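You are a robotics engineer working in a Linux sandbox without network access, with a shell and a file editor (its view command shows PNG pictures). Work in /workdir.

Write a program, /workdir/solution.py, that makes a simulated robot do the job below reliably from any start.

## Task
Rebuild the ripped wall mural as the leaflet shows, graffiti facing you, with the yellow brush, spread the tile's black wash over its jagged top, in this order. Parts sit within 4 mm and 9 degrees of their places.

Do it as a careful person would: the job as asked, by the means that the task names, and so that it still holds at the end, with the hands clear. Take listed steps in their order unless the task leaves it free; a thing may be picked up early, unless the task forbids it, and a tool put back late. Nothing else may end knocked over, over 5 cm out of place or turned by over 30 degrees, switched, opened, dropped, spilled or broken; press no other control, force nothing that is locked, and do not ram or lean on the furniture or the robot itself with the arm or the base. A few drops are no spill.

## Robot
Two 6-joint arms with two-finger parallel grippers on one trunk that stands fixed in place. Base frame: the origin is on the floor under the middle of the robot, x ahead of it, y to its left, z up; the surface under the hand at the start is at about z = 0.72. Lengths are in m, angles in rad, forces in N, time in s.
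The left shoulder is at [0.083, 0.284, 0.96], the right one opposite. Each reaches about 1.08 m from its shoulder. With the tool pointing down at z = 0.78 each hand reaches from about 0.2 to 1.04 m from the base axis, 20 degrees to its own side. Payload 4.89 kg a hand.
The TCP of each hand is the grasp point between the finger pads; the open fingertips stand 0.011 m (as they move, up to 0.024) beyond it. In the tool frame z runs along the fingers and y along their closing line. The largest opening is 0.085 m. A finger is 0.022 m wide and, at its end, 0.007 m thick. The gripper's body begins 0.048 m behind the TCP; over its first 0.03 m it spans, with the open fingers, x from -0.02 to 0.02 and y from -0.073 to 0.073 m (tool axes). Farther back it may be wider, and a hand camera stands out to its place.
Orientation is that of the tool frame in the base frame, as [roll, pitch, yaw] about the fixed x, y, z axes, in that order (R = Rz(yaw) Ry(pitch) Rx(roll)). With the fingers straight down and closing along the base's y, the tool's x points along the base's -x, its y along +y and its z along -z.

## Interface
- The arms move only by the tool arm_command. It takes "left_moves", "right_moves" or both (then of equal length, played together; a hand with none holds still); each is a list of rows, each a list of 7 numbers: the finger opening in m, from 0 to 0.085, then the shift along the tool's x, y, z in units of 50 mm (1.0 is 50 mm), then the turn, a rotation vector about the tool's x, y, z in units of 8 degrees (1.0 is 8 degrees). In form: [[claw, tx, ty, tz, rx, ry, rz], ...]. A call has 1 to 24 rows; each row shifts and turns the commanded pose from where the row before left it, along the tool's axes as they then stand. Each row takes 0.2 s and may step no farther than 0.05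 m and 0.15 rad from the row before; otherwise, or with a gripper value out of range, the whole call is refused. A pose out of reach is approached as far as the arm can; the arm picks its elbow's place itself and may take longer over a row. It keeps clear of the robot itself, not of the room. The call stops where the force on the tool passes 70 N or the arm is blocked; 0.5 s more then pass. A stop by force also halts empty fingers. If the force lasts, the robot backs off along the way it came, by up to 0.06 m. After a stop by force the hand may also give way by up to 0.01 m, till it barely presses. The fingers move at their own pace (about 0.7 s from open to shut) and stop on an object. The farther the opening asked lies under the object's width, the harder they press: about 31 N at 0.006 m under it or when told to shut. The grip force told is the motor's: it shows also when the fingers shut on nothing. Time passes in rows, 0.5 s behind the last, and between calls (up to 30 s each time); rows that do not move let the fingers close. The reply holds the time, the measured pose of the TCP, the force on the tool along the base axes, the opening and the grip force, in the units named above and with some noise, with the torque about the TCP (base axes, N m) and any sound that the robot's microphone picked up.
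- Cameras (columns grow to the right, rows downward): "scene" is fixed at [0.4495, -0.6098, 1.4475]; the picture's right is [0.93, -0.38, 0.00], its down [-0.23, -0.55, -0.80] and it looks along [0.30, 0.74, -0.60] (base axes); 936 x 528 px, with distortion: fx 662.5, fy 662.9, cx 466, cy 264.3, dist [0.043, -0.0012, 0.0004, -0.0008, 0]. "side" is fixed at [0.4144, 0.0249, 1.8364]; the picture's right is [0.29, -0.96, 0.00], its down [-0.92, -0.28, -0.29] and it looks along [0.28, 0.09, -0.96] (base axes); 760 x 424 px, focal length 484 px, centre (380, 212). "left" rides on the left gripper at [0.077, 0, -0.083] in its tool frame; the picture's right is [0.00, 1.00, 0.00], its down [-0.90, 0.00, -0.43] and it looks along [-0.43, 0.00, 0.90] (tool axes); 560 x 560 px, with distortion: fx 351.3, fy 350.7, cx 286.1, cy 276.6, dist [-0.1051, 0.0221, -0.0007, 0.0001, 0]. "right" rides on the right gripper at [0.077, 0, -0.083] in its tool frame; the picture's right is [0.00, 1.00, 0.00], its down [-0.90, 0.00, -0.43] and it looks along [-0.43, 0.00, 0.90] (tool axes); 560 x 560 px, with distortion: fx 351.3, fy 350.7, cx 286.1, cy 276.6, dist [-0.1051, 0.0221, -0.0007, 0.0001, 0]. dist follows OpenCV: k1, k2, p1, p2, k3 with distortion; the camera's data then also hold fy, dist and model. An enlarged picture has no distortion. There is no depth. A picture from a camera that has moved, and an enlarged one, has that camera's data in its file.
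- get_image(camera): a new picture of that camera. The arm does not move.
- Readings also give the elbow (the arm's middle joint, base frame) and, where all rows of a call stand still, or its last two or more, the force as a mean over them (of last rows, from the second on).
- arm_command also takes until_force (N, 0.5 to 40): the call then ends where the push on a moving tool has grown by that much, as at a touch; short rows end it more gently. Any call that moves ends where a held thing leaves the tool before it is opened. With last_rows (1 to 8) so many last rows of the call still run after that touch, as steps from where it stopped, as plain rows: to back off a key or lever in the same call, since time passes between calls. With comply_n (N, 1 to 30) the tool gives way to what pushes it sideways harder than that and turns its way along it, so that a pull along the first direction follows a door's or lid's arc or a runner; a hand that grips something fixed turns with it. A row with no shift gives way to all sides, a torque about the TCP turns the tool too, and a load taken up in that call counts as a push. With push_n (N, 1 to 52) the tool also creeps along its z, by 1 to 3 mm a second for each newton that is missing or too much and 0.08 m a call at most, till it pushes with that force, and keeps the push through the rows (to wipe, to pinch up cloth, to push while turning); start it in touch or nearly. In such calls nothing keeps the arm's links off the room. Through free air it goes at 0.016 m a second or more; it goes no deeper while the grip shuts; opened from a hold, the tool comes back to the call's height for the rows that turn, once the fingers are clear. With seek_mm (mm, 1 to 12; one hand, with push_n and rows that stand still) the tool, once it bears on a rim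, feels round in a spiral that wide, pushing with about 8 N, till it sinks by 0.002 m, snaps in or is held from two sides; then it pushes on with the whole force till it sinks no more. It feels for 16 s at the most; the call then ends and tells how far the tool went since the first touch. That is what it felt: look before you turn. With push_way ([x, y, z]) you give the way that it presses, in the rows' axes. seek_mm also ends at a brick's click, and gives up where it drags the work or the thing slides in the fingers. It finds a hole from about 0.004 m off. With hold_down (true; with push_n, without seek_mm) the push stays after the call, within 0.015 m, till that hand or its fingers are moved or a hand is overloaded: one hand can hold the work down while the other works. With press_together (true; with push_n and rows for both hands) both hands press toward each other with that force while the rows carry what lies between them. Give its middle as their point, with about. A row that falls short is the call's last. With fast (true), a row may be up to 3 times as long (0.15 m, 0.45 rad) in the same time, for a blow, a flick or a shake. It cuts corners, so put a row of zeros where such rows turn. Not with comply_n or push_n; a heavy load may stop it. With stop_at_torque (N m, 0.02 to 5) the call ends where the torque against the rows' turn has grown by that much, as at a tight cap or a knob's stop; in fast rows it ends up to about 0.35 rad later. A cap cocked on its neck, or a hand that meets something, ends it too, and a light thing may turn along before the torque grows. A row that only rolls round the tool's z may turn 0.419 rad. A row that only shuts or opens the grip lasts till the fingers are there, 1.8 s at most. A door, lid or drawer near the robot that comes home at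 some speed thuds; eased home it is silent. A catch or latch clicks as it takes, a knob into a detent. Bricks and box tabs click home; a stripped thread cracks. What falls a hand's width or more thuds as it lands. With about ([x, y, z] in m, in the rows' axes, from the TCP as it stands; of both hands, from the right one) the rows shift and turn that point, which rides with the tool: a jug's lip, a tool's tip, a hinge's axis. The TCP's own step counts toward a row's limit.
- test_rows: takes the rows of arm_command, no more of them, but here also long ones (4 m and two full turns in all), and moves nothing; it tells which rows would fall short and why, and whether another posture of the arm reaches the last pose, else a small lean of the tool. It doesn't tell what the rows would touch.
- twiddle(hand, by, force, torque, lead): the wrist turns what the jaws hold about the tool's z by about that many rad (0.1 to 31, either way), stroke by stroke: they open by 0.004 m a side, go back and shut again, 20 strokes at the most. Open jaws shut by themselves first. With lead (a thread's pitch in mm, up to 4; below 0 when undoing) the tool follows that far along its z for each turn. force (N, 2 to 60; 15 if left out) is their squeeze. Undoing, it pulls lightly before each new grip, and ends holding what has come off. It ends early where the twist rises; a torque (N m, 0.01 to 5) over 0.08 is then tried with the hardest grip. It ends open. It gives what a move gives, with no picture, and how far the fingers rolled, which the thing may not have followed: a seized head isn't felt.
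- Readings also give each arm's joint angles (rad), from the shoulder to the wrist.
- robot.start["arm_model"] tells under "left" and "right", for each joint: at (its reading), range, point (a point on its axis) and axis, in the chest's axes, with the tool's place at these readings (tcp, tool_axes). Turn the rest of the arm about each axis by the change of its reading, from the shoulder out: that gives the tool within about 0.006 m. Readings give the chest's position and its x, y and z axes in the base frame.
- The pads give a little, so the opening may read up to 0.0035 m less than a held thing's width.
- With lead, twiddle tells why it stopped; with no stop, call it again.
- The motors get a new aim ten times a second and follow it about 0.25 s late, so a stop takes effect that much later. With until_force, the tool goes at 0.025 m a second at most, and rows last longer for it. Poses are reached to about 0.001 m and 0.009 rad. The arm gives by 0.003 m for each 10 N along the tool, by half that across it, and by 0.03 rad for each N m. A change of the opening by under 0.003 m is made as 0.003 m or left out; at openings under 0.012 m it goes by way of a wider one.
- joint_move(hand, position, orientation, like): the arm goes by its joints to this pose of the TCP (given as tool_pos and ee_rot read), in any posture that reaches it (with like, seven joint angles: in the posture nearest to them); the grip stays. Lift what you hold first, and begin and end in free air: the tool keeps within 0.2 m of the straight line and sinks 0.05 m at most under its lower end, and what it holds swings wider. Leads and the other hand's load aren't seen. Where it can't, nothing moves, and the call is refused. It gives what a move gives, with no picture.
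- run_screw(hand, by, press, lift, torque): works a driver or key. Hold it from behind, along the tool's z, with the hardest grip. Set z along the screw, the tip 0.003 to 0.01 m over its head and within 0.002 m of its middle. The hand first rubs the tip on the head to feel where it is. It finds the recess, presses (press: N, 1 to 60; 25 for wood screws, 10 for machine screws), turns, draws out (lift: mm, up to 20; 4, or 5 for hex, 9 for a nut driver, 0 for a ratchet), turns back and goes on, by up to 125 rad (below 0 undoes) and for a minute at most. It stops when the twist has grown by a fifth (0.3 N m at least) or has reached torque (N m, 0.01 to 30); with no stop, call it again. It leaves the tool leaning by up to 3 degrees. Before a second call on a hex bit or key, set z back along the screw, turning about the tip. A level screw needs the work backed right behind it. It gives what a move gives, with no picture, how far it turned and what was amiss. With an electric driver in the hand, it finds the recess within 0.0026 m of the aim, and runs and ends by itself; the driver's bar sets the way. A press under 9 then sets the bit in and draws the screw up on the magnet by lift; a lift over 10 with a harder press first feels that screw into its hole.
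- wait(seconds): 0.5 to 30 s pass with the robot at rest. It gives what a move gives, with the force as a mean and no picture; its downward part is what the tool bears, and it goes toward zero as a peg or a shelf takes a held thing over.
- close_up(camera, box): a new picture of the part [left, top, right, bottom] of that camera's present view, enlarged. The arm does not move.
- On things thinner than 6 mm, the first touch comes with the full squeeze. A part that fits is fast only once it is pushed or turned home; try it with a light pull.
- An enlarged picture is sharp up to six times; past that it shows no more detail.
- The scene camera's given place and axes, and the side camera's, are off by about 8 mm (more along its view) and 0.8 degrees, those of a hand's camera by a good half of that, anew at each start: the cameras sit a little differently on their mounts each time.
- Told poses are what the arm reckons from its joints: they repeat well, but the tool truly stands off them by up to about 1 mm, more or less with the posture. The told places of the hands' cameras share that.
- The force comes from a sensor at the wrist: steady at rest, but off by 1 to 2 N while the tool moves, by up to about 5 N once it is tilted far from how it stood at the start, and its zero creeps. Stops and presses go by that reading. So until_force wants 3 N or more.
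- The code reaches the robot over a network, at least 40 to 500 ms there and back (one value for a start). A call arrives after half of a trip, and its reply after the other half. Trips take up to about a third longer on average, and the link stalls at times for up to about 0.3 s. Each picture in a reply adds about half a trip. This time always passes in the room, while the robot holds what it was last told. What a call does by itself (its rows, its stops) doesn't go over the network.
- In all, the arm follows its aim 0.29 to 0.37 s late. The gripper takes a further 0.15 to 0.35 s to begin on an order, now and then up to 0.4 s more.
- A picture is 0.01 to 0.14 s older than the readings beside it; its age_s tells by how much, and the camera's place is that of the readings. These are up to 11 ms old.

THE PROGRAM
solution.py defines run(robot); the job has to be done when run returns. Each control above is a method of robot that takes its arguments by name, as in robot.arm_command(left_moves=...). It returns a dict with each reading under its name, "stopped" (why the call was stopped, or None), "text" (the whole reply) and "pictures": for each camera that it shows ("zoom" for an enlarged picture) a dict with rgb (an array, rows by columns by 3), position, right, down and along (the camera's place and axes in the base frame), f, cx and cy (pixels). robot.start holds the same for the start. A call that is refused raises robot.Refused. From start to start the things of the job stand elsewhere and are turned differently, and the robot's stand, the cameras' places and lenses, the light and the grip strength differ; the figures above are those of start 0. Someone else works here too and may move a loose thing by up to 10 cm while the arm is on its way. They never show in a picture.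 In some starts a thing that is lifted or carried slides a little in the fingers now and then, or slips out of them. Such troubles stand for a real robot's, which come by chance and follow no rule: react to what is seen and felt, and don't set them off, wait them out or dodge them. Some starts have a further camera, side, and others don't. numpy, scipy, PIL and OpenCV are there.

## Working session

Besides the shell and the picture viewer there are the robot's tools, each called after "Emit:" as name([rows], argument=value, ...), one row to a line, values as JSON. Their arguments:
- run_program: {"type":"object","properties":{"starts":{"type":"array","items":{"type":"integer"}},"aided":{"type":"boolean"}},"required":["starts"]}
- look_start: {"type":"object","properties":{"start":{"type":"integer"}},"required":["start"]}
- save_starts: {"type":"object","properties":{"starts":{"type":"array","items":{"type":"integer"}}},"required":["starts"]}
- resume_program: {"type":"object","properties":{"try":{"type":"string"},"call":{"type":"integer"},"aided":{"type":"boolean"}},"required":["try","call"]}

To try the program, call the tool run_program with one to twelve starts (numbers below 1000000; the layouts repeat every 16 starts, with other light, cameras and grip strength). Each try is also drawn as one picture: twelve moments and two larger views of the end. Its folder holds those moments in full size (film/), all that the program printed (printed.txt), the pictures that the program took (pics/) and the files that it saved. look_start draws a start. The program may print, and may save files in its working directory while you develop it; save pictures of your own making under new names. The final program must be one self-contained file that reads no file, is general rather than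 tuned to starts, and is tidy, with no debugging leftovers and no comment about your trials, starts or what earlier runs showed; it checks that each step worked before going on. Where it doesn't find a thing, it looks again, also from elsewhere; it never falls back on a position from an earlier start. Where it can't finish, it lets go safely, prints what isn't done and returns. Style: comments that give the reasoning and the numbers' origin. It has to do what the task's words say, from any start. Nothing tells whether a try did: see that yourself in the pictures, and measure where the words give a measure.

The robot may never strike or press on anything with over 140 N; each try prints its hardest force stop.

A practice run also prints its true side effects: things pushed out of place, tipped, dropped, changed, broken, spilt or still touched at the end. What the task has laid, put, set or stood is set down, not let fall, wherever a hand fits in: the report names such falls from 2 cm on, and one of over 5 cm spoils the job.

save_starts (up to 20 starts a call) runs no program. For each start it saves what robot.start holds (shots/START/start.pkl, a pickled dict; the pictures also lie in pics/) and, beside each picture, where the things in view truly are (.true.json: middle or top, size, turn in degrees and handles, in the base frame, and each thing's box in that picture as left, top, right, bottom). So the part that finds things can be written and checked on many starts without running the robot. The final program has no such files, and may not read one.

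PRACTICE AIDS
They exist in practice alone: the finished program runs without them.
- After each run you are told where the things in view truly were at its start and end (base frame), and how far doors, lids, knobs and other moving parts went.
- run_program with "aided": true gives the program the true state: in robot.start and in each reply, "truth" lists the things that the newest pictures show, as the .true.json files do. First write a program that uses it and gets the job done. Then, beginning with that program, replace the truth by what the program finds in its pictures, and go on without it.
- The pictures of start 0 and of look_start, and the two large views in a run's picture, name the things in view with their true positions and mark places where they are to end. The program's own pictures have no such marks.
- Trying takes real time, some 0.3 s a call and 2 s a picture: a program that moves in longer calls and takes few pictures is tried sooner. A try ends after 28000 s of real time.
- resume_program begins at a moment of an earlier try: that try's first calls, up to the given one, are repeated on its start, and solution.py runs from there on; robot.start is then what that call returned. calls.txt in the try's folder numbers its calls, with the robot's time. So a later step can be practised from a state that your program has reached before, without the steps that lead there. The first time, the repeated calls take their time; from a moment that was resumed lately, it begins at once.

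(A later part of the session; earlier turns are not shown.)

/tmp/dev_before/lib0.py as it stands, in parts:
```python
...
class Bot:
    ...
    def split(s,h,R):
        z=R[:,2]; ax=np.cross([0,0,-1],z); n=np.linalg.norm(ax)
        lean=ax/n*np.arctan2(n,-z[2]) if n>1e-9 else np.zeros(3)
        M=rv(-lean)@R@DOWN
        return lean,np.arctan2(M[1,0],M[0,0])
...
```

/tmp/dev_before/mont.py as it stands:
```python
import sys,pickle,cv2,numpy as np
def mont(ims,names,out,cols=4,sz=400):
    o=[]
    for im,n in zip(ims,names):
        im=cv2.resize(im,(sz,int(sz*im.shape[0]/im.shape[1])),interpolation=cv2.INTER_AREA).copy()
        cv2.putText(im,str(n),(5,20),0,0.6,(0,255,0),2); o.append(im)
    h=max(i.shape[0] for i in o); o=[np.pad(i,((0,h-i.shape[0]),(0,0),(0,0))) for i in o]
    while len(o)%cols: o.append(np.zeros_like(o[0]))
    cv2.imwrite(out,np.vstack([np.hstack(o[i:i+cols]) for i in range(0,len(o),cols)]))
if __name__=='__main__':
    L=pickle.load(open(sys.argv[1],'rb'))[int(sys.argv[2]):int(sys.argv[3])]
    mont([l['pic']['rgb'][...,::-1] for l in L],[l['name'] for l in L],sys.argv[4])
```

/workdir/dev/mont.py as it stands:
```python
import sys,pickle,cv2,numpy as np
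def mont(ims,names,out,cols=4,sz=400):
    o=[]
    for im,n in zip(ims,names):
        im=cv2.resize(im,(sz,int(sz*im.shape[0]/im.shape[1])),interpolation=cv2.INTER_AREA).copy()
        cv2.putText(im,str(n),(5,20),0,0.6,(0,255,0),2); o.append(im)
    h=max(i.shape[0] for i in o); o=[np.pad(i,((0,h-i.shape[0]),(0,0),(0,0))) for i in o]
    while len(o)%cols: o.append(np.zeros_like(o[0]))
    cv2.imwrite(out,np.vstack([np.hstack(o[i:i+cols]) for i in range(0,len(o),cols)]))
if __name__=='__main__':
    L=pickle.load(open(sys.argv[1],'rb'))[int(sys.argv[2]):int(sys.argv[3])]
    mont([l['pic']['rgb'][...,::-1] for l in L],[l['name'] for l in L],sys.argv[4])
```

View /workdir/dev/tops.png

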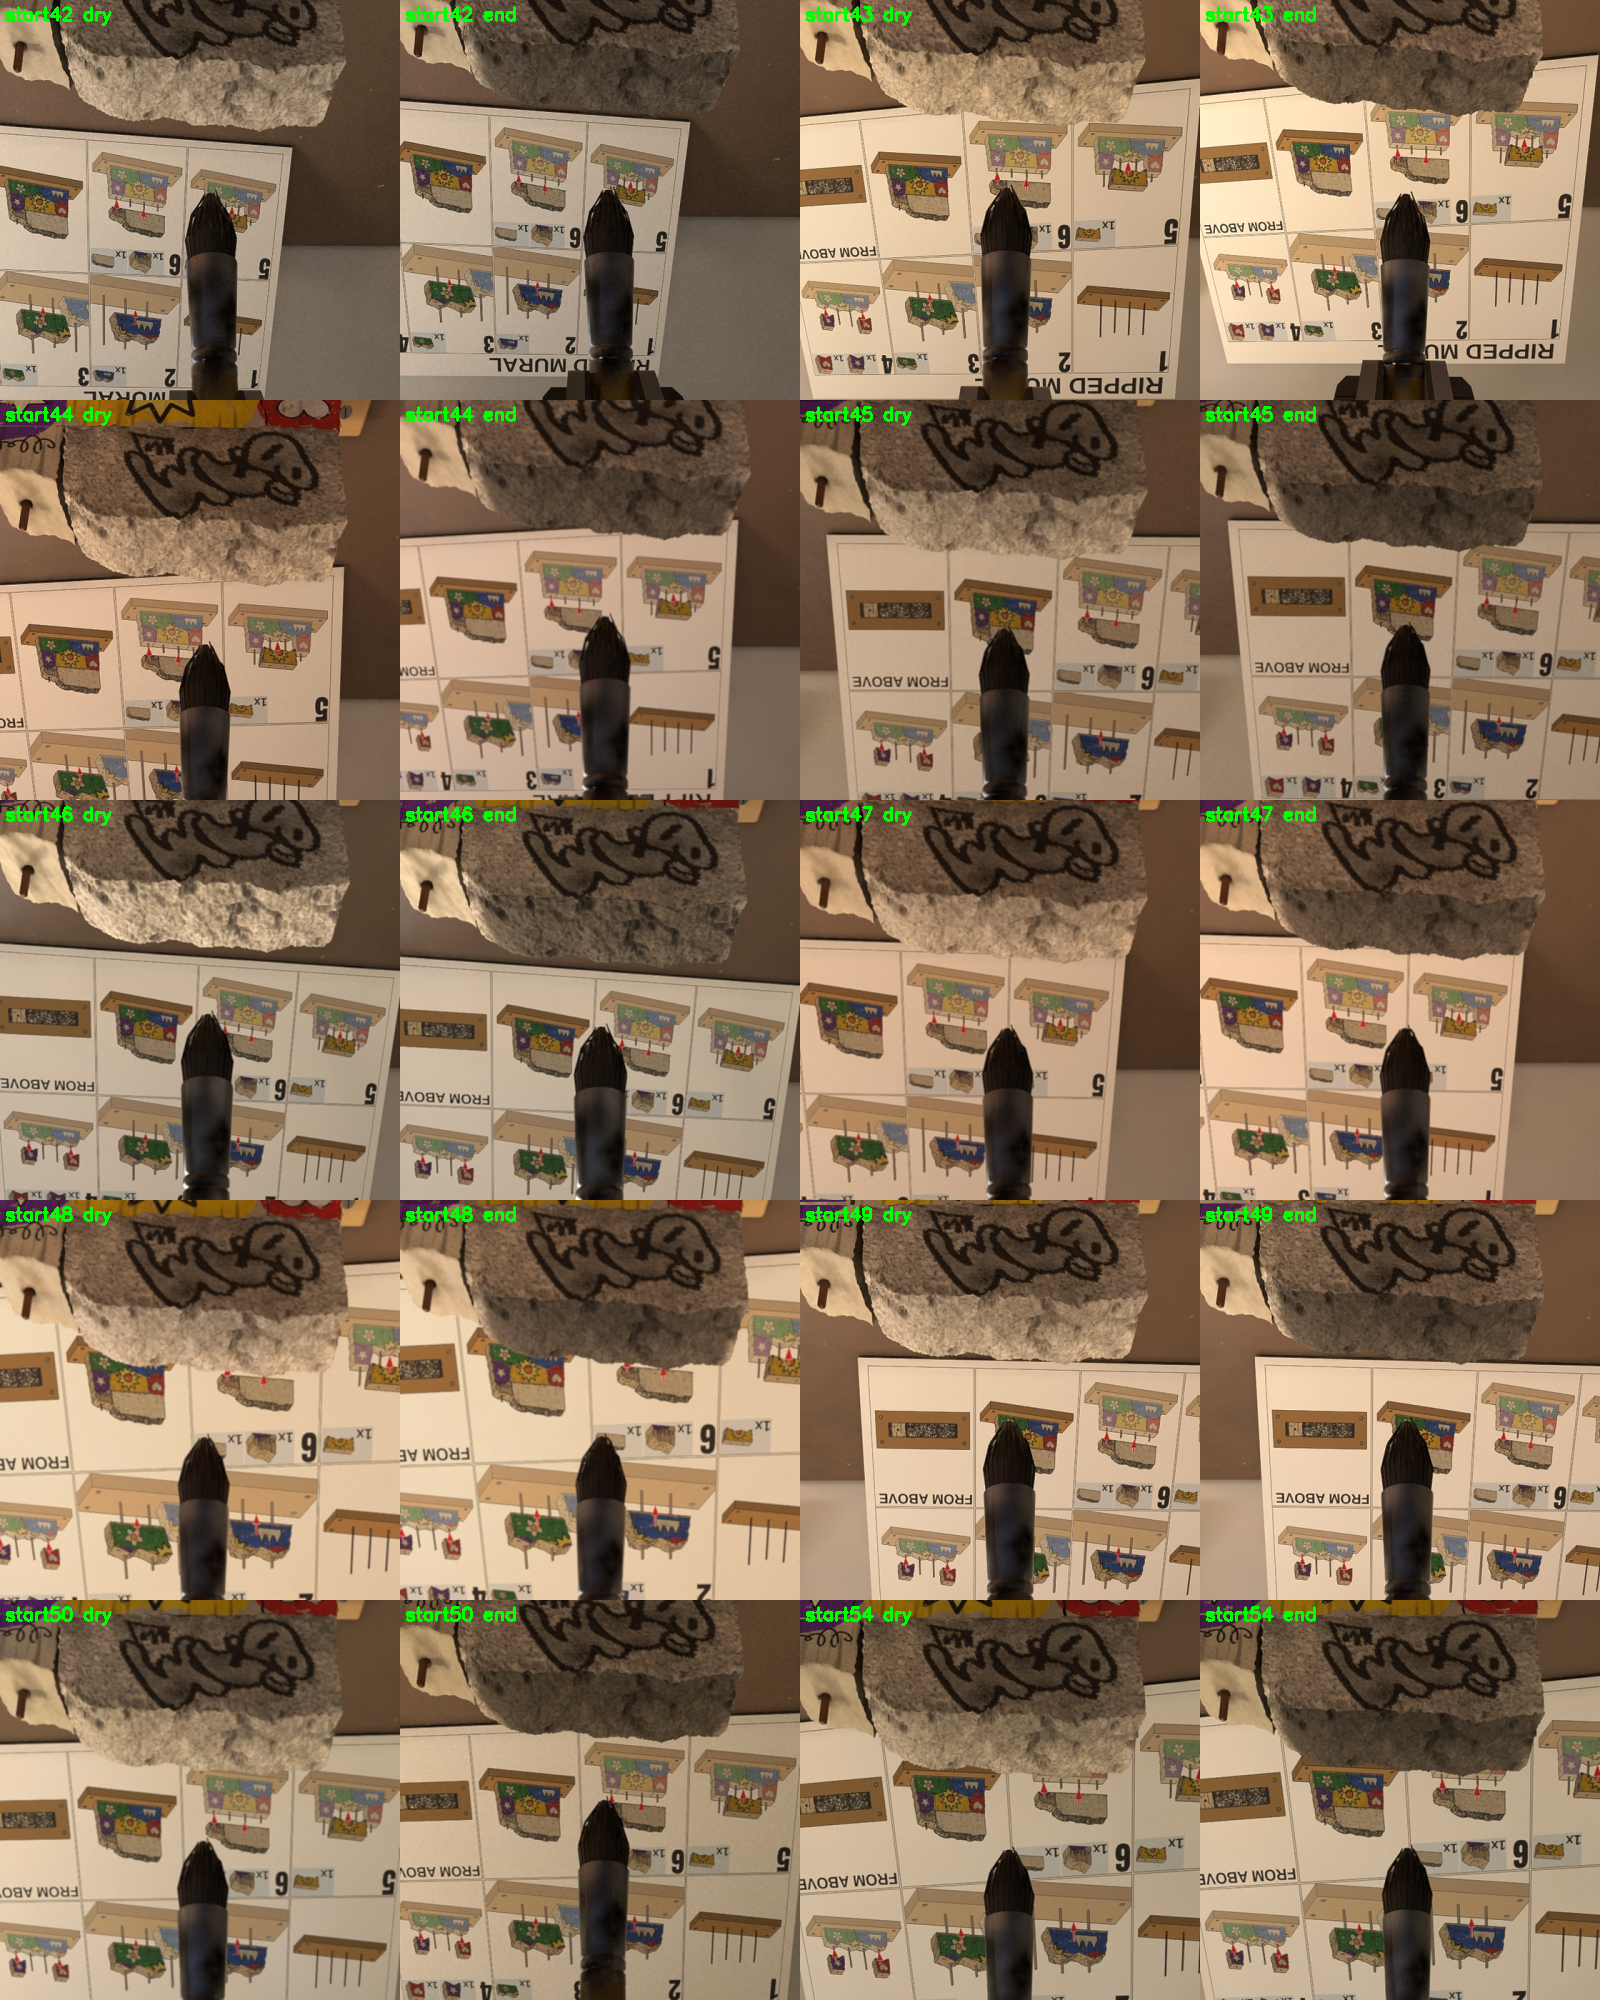

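View /workdir/runs/041_start44/film.png

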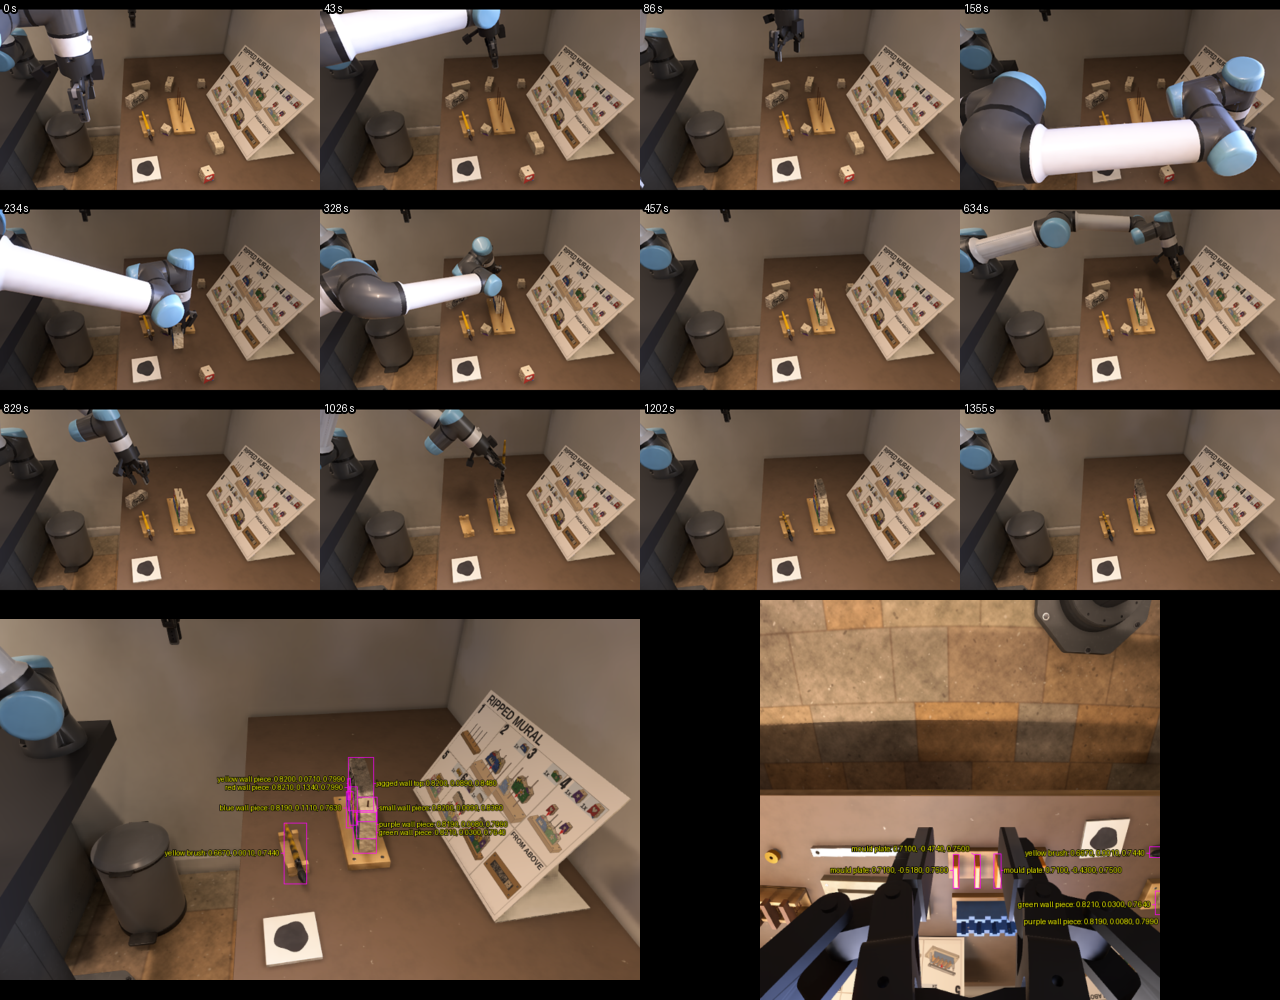

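View /workdir/runs/041_start54/film.png

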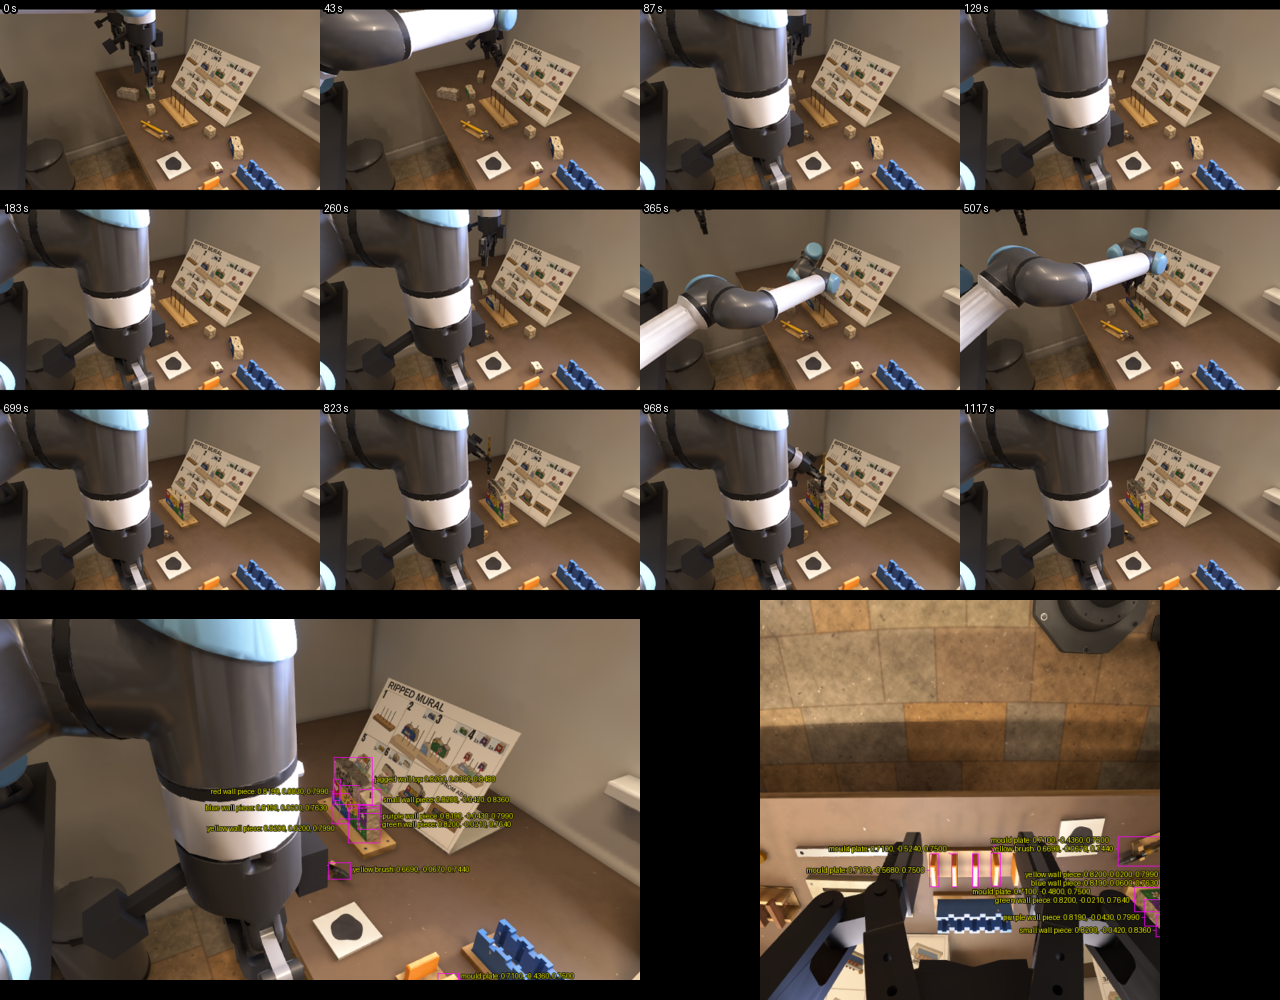

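```bash
cd /workdir/dev && python3 - <<'E'
import cv2,glob,json,numpy as np
from mont import mont
r='/workdir/runs/041_start54/'
C=[l.split() for l in open(r+'calls.txt')]
T=[(c[0],c[1]) for c in C if c[3]=='close_up']
P=sorted(glob.glob(r+'pics/*zoom.png'))
ims=[];n=[]
for (k,t),p in zip(T,P):
    j=json.load(open(p[:-3]+'json'))
    if 225<float(t)<480:
        print(k,t,p[-12:],np.round(j['position'],3))
        if j['position'][2]<1.0: ims.append(cv2.imread(p)); n.append(f'{k} {t}s')
mont(ims[:20],n[:20],'/workdir/dev/m.png',cols=5,sz=340)
E
grep -n "def find_again" -A32 p5_find.py
```

```text
96 229.8 121_zoom.png [0.581 0.059 0.917]
98 233.3 124_zoom.png [0.766 0.227 0.939]
101 240.7 127_zoom.png [ 0.664 -0.368  1.15 ]
103 244.2 129_zoom.png [ 0.843 -0.367  1.15 ]
105 246.6 132_zoom.png [ 0.842 -0.189  1.149]
107 248.9 134_zoom.png [ 0.663 -0.189  1.148]
111 259.7 139_zoom.png [ 0.665 -0.01   1.149]
113 264.4 141_zoom.png [ 0.843 -0.01   1.15 ]
115 266.8 143_zoom.png [0.842 0.167 1.151]
117 269.1 145_zoom.png [0.663 0.167 1.15 ]
119 271.3 147_zoom.png [0.662 0.288 1.15 ]
121 273.6 150_zoom.png [0.844 0.29  1.149]
126 294.2 156_zoom.png [0.852 0.234 0.945]
131 301.5 161_zoom.png [0.852 0.234 0.934]
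139 317.3 170_zoom.png [ 0.596 -0.298  1.149]
141 319.6 172_zoom.png [ 0.776 -0.298  1.149]
143 322.8 174_zoom.png [ 0.776 -0.119  1.15 ]
145 325.1 176_zoom.png [ 0.595 -0.12   1.148]
149 333.7 181_zoom.png [0.598 0.06  1.15 ]
151 335.8 183_zoom.png [0.776 0.059 1.151]
153 338.1 185_zoom.png [0.775 0.237 1.151]
155 340.5 187_zoom.png [0.596 0.235 1.15 ]
157 343.6 189_zoom.png [0.596 0.357 1.151]
159 346.0 192_zoom.png [0.777 0.359 1.15 ]
164 358.9 197_zoom.png [0.851 0.233 0.945]
169 366.2 203_zoom.png [0.853 0.234 0.934]
177 382.4 211_zoom.png [ 0.616 -0.358  1.149]
179 384.9 214_zoom.png [ 0.796 -0.358  1.149]
181 387.3 216_zoom.png [ 0.795 -0.18   1.148]
183 389.6 218_zoom.png [ 0.615 -0.181  1.149]
187 400.0 222_zoom.png [ 6.180e-01 -1.000e-03  1.149e+00]
189 403.9 224_zoom.png [ 7.95e-01 -1.00e-03  1.15e+00]
191 406.7 227_zoom.png [0.796 0.175 1.15 ]
193 409.1 229_zoom.png [0.616 0.174 1.15 ]
195 411.2 231_zoom.png [0.615 0.298 1.15 ]
197 413.4 233_zoom.png [0.796 0.299 1.15 ]
200 421.6 236_zoom.png [0.877 0.334 0.93 ]
203 425.7 239_zoom.png [0.878 0.334 0.861]
219 465.7 257_zoom.png [ 0.581 -0.022  0.919]
223 476.5 261_zoom.png [ 0.875 -0.235  0.925]
111:def find_again(views, thing, pose, near=False):
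112-    """The thing's pose if it still is about where it was, else None. The hand shades what it is near to."""
113-    found, fit = settle(views, thing.outline(pose[2, :3]), pose, (4, 2, 1.5, 1.5), shaded=near or thing is BRUSH)
114-    if thing is TILE:
115-        return found if fit > 0.5 and any(shows_tile(view, found) for view in views) else None
116-    # A thing's own rim fits by about 0.8; a rim that merely crosses other edges by 0.5 at most.
117-    return found if fit > 0.6 else None
118-
119-
120-def bristles_end(view, tool, tip):
121-    """A point on the camera's ray through the end of the held brush, which should be near `tip`; or None."""
122-    side = tool[:3, 1]
123-    outward = np.cross(side, tip - view.eye) / norm(tip - view.eye)
124-    line = tip + np.outer(np.arange(-30, 25, 0.25) * MM, outward)
125-    light = view.sample(line[:, None] + np.outer(np.array([-12, 12, -2, -1, 0, 1, 2]) * MM, side))[..., 0]
126-    dark = light[:, :2].min(1) - light[:, 2:].min(1) > 0.35  # against what lies beside the 16 mm wide tuft
127-    runs = np.flatnonzero(np.diff(np.r_[0, dark, 0])).reshape(-1, 2)
128-    start, end = max(runs, key=np.ptp, default=(0, 0))
129-    return line[end] if end - start > 30 and end < len(line) else None
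130-
131-
132-def leaflet(x, ys):
133-    """The room taken by a leaflet that stands at x: it leans back by 36 degrees and is 0.33 m long."""
134-    return span_box(frame((0, 36 * DEG, 0), (x, 0, TABLE)), (0, 0.1), ys, (0, 0.33))
135-
136-
137-def unseen_clutter(base, front):
138-    """What to keep out of till the table has been looked over: a layer as high as the things on it,
139-    the leaflet behind the plate, and a wall beyond the work's left end."""
140-    return [span_box(np.eye(4), (front, 2), (-2, 2), (TABLE, TABLE + 0.075)), leaflet(base[0, 3] + 0.05, (-2, 2)),
141-            span_box(np.eye(4), (0, 2), (base[1, 3] + 0.55, 2), (0, 2))]
142-
143-
```

View /workdir/dev/m.png

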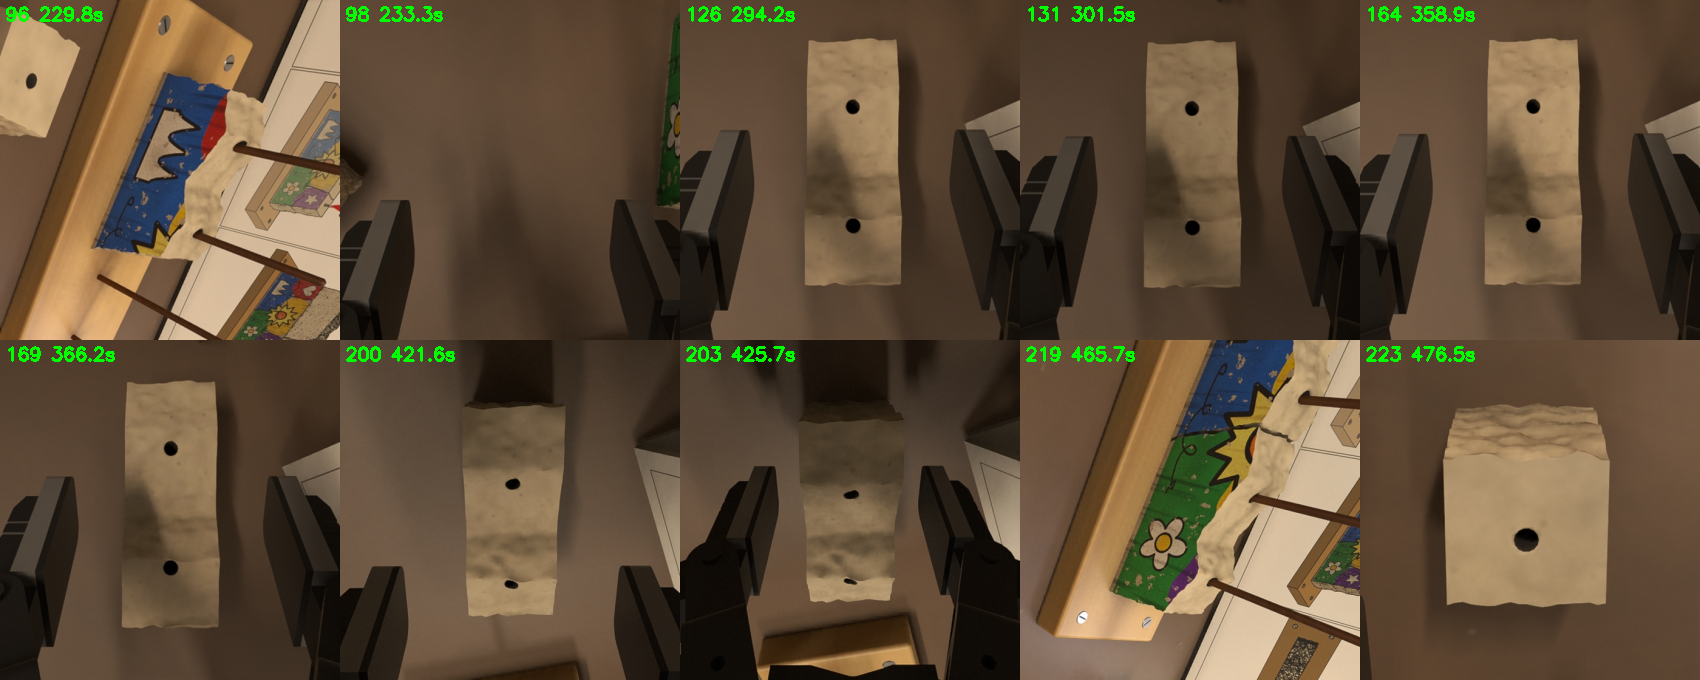

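```bash
cd /workdir && sed -n 124,137p runs/041_start54/calls.txt && cat > solution.py <<'E'
def run(robot):
    s = robot.start
    print(s['text'])
    r = robot.get_image(camera='scene')
    for t in r.get('truth') or []:
        if 'green' in t['name'] or 'leaf' in t['name'] or 'blue' in t['name']: print({k: v for k, v in t.items() if k not in ('box', 'handles')})
    r = robot.get_image(camera='right')
    r = robot.get_image(camera='left')
E
```

```text
124 293.1 s arm_command
125 294.1 s arm_command
126 294.2 s close_up
127 295.3 s arm_command
128 298.3 s arm_command
129 299.9 s arm_command
130 301.4 s wait
131 301.5 s close_up
132 302.6 s arm_command
133 304.2 s wait
134 306.8 s arm_command
135 308.4 s arm_command
136 310.0 s wait
137 312.6 s arm_command
```

Emit:
resume_program(try="041_start54", call=128, aided=true)

```text
start 54: the program ran to its end; ended at 299 s after 3 calls; force stops 0; side effects: none; picture: runs/042_start54/film.png
truly, at the start (base frame, m): blue wall piece middle [0.908, -0.295, 0.743], turned -120.0 degrees; green wall piece middle [0.768, 0.228, 0.744], turned -97.0 degrees; red wall piece middle [0.869, -0.177, 0.741], turned 97.0 degrees; purple wall piece middle [0.705, 0.081, 0.741], turned 86.0 degrees; yellow wall piece middle [0.9, 0.363, 0.741], turned 55.0 degrees; small wall piece middle [0.781, -0.336, 0.736], turned -6.0 degrees; jagged wall top middle [0.649, 0.263, 0.748], turned -47.0 degrees; yellow brush middle [0.668, -0.066, 0.744], turned -65.0 degrees; wash tile middle [0.65, -0.25, 0.724], turned -87.0 degrees; brush rest middle [0.663, -0.058, 0.732], turned -65.0 degrees; mould plate middle [0.71, -0.392, 0.75], turned -90.0 degrees; mould plate middle [0.71, -0.436, 0.75], turned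 -90.0 degrees
truly, at the end (base frame, m): blue wall piece middle [0.819, 0.062, 0.763], turned -90.0 degrees; green wall piece middle [0.856, 0.244, 0.744], turned -104.0 degrees; red wall piece middle [0.869, -0.177, 0.741], turned 97.0 degrees; purple wall piece middle [0.705, 0.081, 0.741], turned 86.0 degrees; yellow wall piece middle [0.9, 0.363, 0.741], turned 55.0 degrees; small wall piece middle [0.781, -0.336, 0.736], turned -6.0 degrees; jagged wall top middle [0.649, 0.263, 0.748], turned -47.0 degrees; yellow brush middle [0.668, -0.066, 0.744], turned -65.0 degrees; leaflet middle [1.03, 0.052, 0.853], turned -83.0 degrees; brush rest middle [0.663, -0.058, 0.732], turned -65.0 degrees
t: 298.3
left_tool_pos: [0.4187, 0.4171, 1.08]
left_ee_rot: [3.137, 0.0, -3.135]
left_contact_force: [-0.3, 0.1, -0.4]
left_torque: [-0.01, -0.04, 0.0]
left_gripper_width: 0.0851
left_grip_force: 0.1
left_joint angles: [-0.37, -0.377, 0.0, 2.033, 1.658, 1.576, -0.363]
left_elbow: [-0.0831, 0.357, 1.3551]
right_tool_pos: [0.8542, 0.2284, 0.7726]
right_ee_rot: [3.126, -0.703, 1.344]
right_contact_force: [0.8, -0.3, -1.5]
right_torque: [0.2, 0.04, 0.07]
right_gripper_width: 0.0524
right_grip_force: 0.1
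right_joint angles: [0.433, 1.492, 0.0, 0.293, 2.278, 1.045, 2.372]
right_elbow: [0.442, -0.236, 0.9929]
right joints allow a turn about the tool's z of: [0.698, -5.411]
the right forearm leant on something, up to 32 N
chest position: [-0.0011, 0.0001, 0.96]
chest axes: [[1.0, 0.0, 0.0011], [0.0, 1.0, 0.0001], [-0.0011, -0.0001, 1.0]]
hardest press of base, trunk or arm so far: 32 N
{'name': 'blue wall piece', 'centre': [0.819, 0.062, 0.763], 'size': [0.091, 0.034, 0.046], 'yaw': -90.0, 'tilt': 0, 'foot_top_z': [0.74, 0.786]}
{'name': 'green wall piece', 'centre': [0.856, 0.244, 0.744], 'size': [0.092, 0.034, 0.048], 'yaw': -104.0, 'tilt': 0, 'foot_top_z': [0.72, 0.768]}
{'name': 'leaflet', 'centre': [1.03, 0.052, 0.853], 'size': [0.42, 0.193, 0.265], 'yaw': -83.0, 'tilt': 0, 'foot_top_z': [0.72, 0.985]}
```

```bash
cd /workdir && cp solution.py dev/probe3.py && cp dev/final_041.py solution.py && ls runs | tail -1 && ls runs/$(ls runs | tail -1)/pics
```

```text
042_start54
160_scene.json
160_scene.png
161_right.json
161_right.png
162_left.json
162_left.png
```

View /workdir/runs/042_start54/pics/160_scene.png

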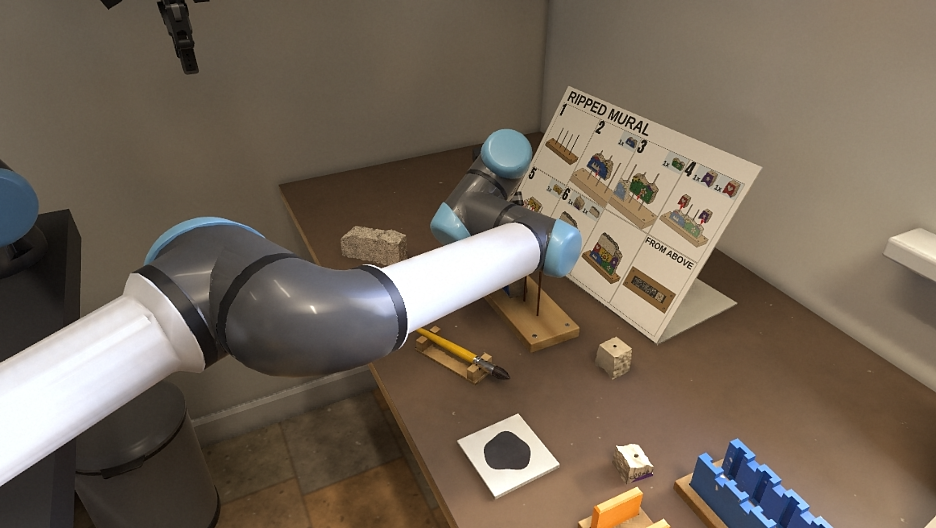

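```bash
cd /workdir && python3 - <<'E'
import glob,json,re,collections
n=0
for f in sorted(glob.glob('runs/*/calls.json')):
    try: C=json.load(open(f))
    except Exception as e: print(f,e); continue
    n+=1
    hits=[(c['n'],c['tag'],l) for c in C for l in c['rep'].get('text','').split('\n') if 'leant' in l or 'brush' in l and 'arm' in l]
    if hits: print(f,len(hits),hits[:3])
print(n)
E
python3 - <<'E'
import pickle,glob,numpy as np
f=sorted(glob.glob('/workdir/shots/*/start.pkl'))[0]
s=pickle.load(open(f,'rb')); print(f, list(s))
for k,v in s['arm_model']['right'].items(): print(k,np.round(v,4).tolist())
print(s['right_elbow'],s['right_joint angles'],s['chest position'])
E
cat dev/p7_bench.py
```

```text
82
/workdir/shots/0/start.pkl ['stopped', 'text', 't', 'left_tool_pos', 'left_ee_rot', 'left_contact_force', 'left_torque', 'left_gripper_width', 'left_grip_force', 'left_joint angles', 'left_elbow', 'right_tool_pos', 'right_ee_rot', 'right_contact_force', 'right_torque', 'right_gripper_width', 'right_grip_force', 'right_joint angles', 'right_elbow', 'chest position', 'chest axes', 'pictures', 'arm_model']
at [0.3269, 0.1864, 0.0, 1.5966, 1.783, 1.5708, 0.3267]
range [[-2.9671, 2.9671], [-1.6581, 1.9548], [0.0, 0.0], [0.0349, 2.8623], [-1.1519, 4.7648], [-2.9671, 2.9671], [-3.0543, 3.0543]]
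point [[0.06, -0.42, 0.0], [0.0157, -0.2893, 0.0], [0.0157, -0.2893, 0.0], [0.1323, -0.3881, 0.4176], [0.4952, -0.2651, 0.3351], [0.4545, -0.1448, 0.3351], [0.5492, -0.1127, 0.2351]]
axis [[0.0, 0.0, 1.0], [-0.3211, 0.9471, 0.0], [0.0, 0.0, 0.0], [-0.3211, 0.9471, 0.0], [0.3211, -0.9471, 0.0], [-0.9471, -0.3211, 0.0], [0.0001, -0.0001, -1.0]]


# ---------------------------------------------------------------- the bench

# Beside the shoulders and over everything on the table; there an arm is out of the other's way.
PARKED = {'left': moved(DOWN, (0.42, 0.42, 1.08)), 'right': moved(DOWN, (0.42, -0.5, 1.08))}
ALIKE = 0.5  # a piece's own graffiti correlates with the leaflet's by over 0.6, anything else by under 0.35


class Bench:
    """What is known of the table, and the looking that keeps it up to date."""

    def __init__(self, robot):
        self.hands = [Hand(robot, side) for side in ('left', 'right')]
        self.base = None  # the plate's pose
        self.home = None  # the pose of the brush on its rest
        self.where = {}  # poses of the things found
        self.built = []
        self.unsure = set()  # pieces known by their outline alone
        self.lost = {}  # things that may have fallen over or been moved, with the places to look for them
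        self.front = 0.4  # the table's near edge
        self.clutter = [span_box(np.eye(4), (self.front, 2), (-2, 2), (TABLE, TABLE + 0.25))]  # till it is seen
        self.fixtures = []  # the clutter as first seen with all things accounted for
        self.surveys = 0

    def lose(self, thing, *poses):
        self.where.pop(thing, None)
        self.lost[thing] = [np.r_[pose[:2, 3], TABLE + 0.03] for pose in poses] or self.lost.get(thing, [])

    def known(self, but=None):
        boxes = [thing.box(pose) for thing, pose in self.where.items() if thing is not but]
        if self.base is not None:
            boxes.append(Box(moved(self.base, -UP * PLATE_SIZE[2] / 2), PLATE_SIZE / 2))
            boxes += [span_box(self.base, (x - 2 * MM, x + 2 * MM), (-2 * MM, 2 * MM), (0, z)) for x, _, z in RODS]
        if self.home is not None:
            boxes += [Box(self.home @ box.pose, box.half) for box in REST]
        return boxes

    def obstacles(self, but=None):
        return self.known(but) + self.clutter

    def gap(self, thing, pose, obstacles):
        box = thing.box(pose)
        return box_gaps(box.pose[None, None], box.half[None], obstacles)[0]

    # -- getting about

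    def park(self, hand):
        parked = PARKED[hand.side]
        if norm(hand.pose[:3, 3] - parked[:3, 3]) > 0.01 and not hand.travel(parked, self.obstacles()):
            raise Trouble(f'the {hand.side} hand has no clear way back')

    def go(self, hand, goal, but=None):
        """One arm works at a time."""
        self.park(next(other for other in self.hands if other is not hand))
        if not hand.travel(goal, self.obstacles(but)):
            raise Trouble(f'the {hand.side} hand has no clear way')

    def view(self, eyes, target, size, hands=None, yaw=None):
        """A close-up of the target from the first of the eyes that a camera gets to, or None.
        The hand that is out already is asked first."""
        obstacles = self.obstacles()
        hands = hands or sorted(self.hands, key=lambda hand: -hand.pose[0, 3])
        for eye, hand in product(eyes, hands):
            spread = min(0.35 * size, 0.3 * norm(np.subtract(eye, target)))
            poses = hand.viewpoints(np.array(eye), target + spread * np.r_[np.eye(3)[:2], -np.eye(3)[:2]], obstacles)
            if yaw is not None:
                poses = sorted(poses, key=lambda pose: abs(wrap(heading(pose @ DOWN) - yaw)))
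            for pose in poses[:3]:
                if hand.route(hand.aim, pose, obstacles, hand.opening) is not None:
                    self.go(hand, pose)
                    return hand.look(target, size)
        return None

    def view_face(self, piece, pose, slopes):
        """A close-up of the graffiti from 0.27 m, looking down by one of the slopes (degrees)."""
        out, side = -pose[:3, 1], np.cross(UP, pose[:3, 1])
        if out[2] < -0.5:
            return None
        target = apply(pose, piece.middle) + out * THICK / 2
        eyes = [target + 0.27 * (out * np.cos(slope * DEG) + UP * np.sin(slope * DEG)) + side * shift
                for shift in (0, 0.1, -0.1) for slope in slopes]
        return self.view(eyes, target, piece.size[0] + 0.06)

    def views_round(self, target, size, height):
        """Close-ups from above and from four sides."""
        ring = np.array([(0, 0, 1), (-0.3, -0.3, 1), (0.2, -0.3, 1), (0.2, 0.3, 1), (-0.3, 0.3, 1)]) * height
        return [view for eye in target + ring
                if (view := self.view(eye - np.outer((0, 0.05, 0.1), (1, 0, 0)), target, size))]

    # -- the plate

    def find_plate(self):
        for hand, y in zip(self.hands * 2, (0.15, -0.15, 0.35, 0.05)):
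            view = self.view([(0.62, y, 1.2)], np.array([0.82, y, TABLE]), 0.9, [hand])
            if view is None:
                continue
            area = (0.55, 1.05), (y - 0.32, y + 0.32)
            for score, spot in rectangles([view], area, PLATE_SIZE[:2], TABLE + PLATE_SIZE[2], 4 * MM)[:1]:
                if score > 0.6:  # the plate scores about 0.8, chance edges under 0.5
                    pose = settle([view], oblong(*PLATE_SIZE[:2]), spot)[0]
                    # The graffiti is to face the robot.
                    self.base = pose if pose[0, 1] > 0 else pose @ frame((0, 0, np.pi))
                    self.clutter = unseen_clutter(self.base, self.front)
                    if self.calibrate():
                        return
        raise Trouble('the plate with the rods was not found')

    def calibrate(self):
        """Each camera looks at the plate's screws from far and near, turned different ways. That tells the
        errors of its mount apart from each other and from the plate's place."""
        views = []
        for hand, end in zip(self.hands, (-1, 1)):
            middle, pair = (apply(self.base, (end * x, 0, 0)) for x in (0, SCREWS[-1, 0]))
            looks = [((0, -0.13, 0.34), middle, 0.3, 0), ((0.04, -0.04, 0.36), middle, 0.3, -90),
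                     ((0.12, -0.06, 0.25), pair, 0.13, 90), ((0.16, -0.02, 0.22), pair, 0.13, -135),
                     ((0.13, -0.1, 0.22), pair, 0.13, 0)]
            for eye, target, size, yaw in looks:
                eyes = apply(self.base, np.multiply(eye, (end, 1, 1)) + np.outer((0, 0.04), (0, -1, 1)))
                views.append(self.view(eyes, target, size, [hand], -end * yaw * DEG))
        for reach in (18 * MM, 3 * MM):
            sightings = [(view, *screw) for view in views if view for screw in screws_in(view, self.base, reach)]
            if min(sum(view.hand is hand for view, _, _ in sightings) for hand in self.hands) < 6:
                return False
            self.base, misfit = adjust(self.base, sightings, self.hands)
        return misfit < 0.9 * MM  # three times what a screw is placed to

    # -- the loose things

    def survey(self):
        """Look the table over from ten places, each time from slightly different ones, and find every loose thing."""
        self.clutter = self.clutter + unseen_clutter(self.base, self.front)[:1]
        nudge = 0.04 * np.array([np.sin(2 * self.surveys), np.sin(4 * self.surveys), 0])
        self.surveys += 1
        views = []
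        for i, left in enumerate((-0.42, -0.21, 0, 0.21, 0.42)):
            for ahead in (-0.11, 0.13)[::(-1) ** i]:
                target = self.base[:3, 3] + (ahead, left, 0) + nudge
                eye = self.base[:3, 3] + (0.75 * ahead - 0.11, min(0.85 * left, 0.3), 0.41) + nudge
                views.append(self.view(eye - np.outer((0, 0.06, 0.12), (1, 0, 0)), target, 0.44,
                                       self.hands[::1 if left > -0.1 else -1]))
        views = [view for view in views if view]
        area = self.base[0, 3] + np.array([-0.3, 0.34]), self.base[1, 3] + np.array([-0.55, 0.58])
        for thing, pose in list(self.where.items()):
            if thing not in self.built:
                self.where[thing] = None if thing in self.unsure else find_again(views, thing, pose)
                if self.where[thing] is None:
                    self.lose(thing, pose)
        if TILE not in self.where and (pose := tile_in(views, area)) is not None:
            self.where[TILE] = pose
        if BRUSH not in self.where and (pose := brush_in(views, area)) is not None:
            self.measure_brush(pose)
        if BRUSH in self.where and not self.brush_at_home():
            boards = rectangles(views, area, 2 * REST[0].half[:2], TABLE + 2 * REST[0].half[2])[:20]
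            self.note_rest(views, [spot @ inv(REST[0].pose) for _, spot in boards])
        self.identify(views, area)
        self.clutter, self.front = clutter(views, self.known(), self.base)
        if not self.fixtures and len(self.where) == len(PIECES) + 2:
            self.fixtures = self.clutter

    def measure_brush(self, pose):
        """Two looks from either side agree only at its true height, which tells whether it lies on its rest."""
        target, side = pose[:3, 3], np.cross(UP, pose[:3, 0])
        eyes = target + UP * 0.3 - np.outer((0, 0.05, 0.1), (1, 0, 0))
        pair = [view for y in (-0.08, 0.08) if (view := self.view(eyes + y * side, target, 0.24))]
        pose, fit = max((settle_brush(pair, flat(*pose[:2, 3], z, heading(pose)))
                         for z in ON_REST - np.array([0, 8, 16]) * MM), key=lambda f: f[1])
        if fit > 0.6:
            self.where[BRUSH] = pose
            self.note_rest(pair, [pose])

    def note_rest(self, views, spots):
        """The rest is loose too, so it is placed by its own rim, which fits by over 0.6; other edges stay under 0.5.
        Its ends look alike, so it keeps the direction it had, which at first is the brush's."""
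        pose, fit = max((settle(views, REST_RIM, flat(*spot[:2, 3], ON_REST, heading(spot)), shaded=True)
                         for spot in spots), key=lambda f: f[1], default=(None, 0))
        if fit > 0.55:
            before = self.where[BRUSH] if self.home is None else self.home
            self.home = pose if pose[:3, 0] @ before[:3, 0] > 0 else pose @ flat(2 * REST[0].pose[0, 3], 0, 0, np.pi)

    def brush_at_home(self):
        """Between the posts the brush has 3 mm of play to either side, which turns it by under 4 degrees."""
        if BRUSH not in self.where or self.home is None:
            return False
        off = inv(self.home) @ self.where[BRUSH]
        return norm(off[:3, 3]) < 8 * MM and angle(off) < 5 * DEG

    def identify(self, views, area):
        """Outlines tell where a piece might be; its graffiti tells which piece it is and which way it faces."""
        missing = [piece for piece in PIECES if piece not in self.where]
        hunches = [(fit, piece, pose) for piece in missing
                   for fit, pose in guesses(views, piece, piece.rests[:None if piece in self.lost else 1], area)]
        hunches.sort(key=lambda hunch: -hunch[0])
        likely = [piece.box(pose) for fit, piece, pose in hunches if fit > 0.6]
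        self.clutter = clutter(views, self.known() + likely, self.base)[0] + unseen_clutter(self.base, self.front)[:1]

        def still_open(hunches):
            return ((fit, piece, pose) for fit, piece, pose in hunches
                    if piece not in self.where and self.gap(piece, pose, self.known()) > -4 * MM)

        closer, unseen = [], []
        for _, piece, pose in still_open(hunches):
            if best_likeness(views, piece, pose) > ALIKE:
                self.where[piece] = pose
        for fit, piece, pose in still_open(hunches):
            if fit > 0.55 and best_likeness(closer, piece, pose) <= ALIKE:
                view = self.view_face(piece, pose, (60, 70))  # steeply, over its neighbours
                closer += [view] if view else []
                unseen += [] if view else [(fit, piece, pose)]
            if best_likeness(closer, piece, pose) > ALIKE:
                self.where[piece] = pose
        # A face that no camera gets to see is looked at once the piece has been set down anew.
        self.unsure = set(missing) - set(self.where)
        for piece in missing:
            for place in self.lost.get(piece, ()):
                if piece not in self.where:
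                    self.search(piece, place)
        for fit, piece, pose in still_open(unseen + hunches):
            if fit > 0.65 and self.gap(piece, pose, self.fixtures) > -4 * MM:
                self.where[piece] = pose
        for _, piece, pose in islice(still_open(hunches), 2):
            self.search(piece, apply(pose, piece.middle))

    def search(self, piece, place):
        """Look from all round for a fallen piece, which may lean on something or lie on the plate: first widely,
        then closely at what fits best."""
        for size, height, reach, needed in ((0.34, 0.36, 0.14, 0.55), (0.2, 0.28, 0.02, 0.62)):
            fit, pose = leaning_guess(self.views_round(place, size, height), piece, place, reach,
                                      self.known() + self.fixtures)
            if fit < needed:
                return
            place = apply(pose, piece.middle)
        self.where[piece] = pose

    def height_on_rods(self, piece):
        """How far over its seat the piece's graffiti shows; None if it is not on its rods."""
        seat = self.base @ piece.seat
        view = self.view_face(piece, seat, (35, 45, 55))
        if view is None:
            raise Trouble('no camera gets to see the wall')
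        match, height = max((likeness(view, piece, seat @ frame(at=(x, 0, z))) or 0, z)
                            for x in np.arange(-3, 3.1, 1.5) * MM for z in np.arange(-4, 40) * MM)
        return height if match > ALIKE else NoneTraceback (most recent call last):
  File "<stdin>", line 4, in <module>
    return _wrapfunc(a, 'round', decimals=decimals, out=out)
    return _wrapit(obj, method, *args, **kwds)
    result = getattr(arr, method)(*args, **kwds)
numpy._core._exceptions._UFuncOutputCastingError: Cannot cast ufunc 'multiply' output from dtype('float64') to dtype('bool') with casting rule 'same_kind'
```

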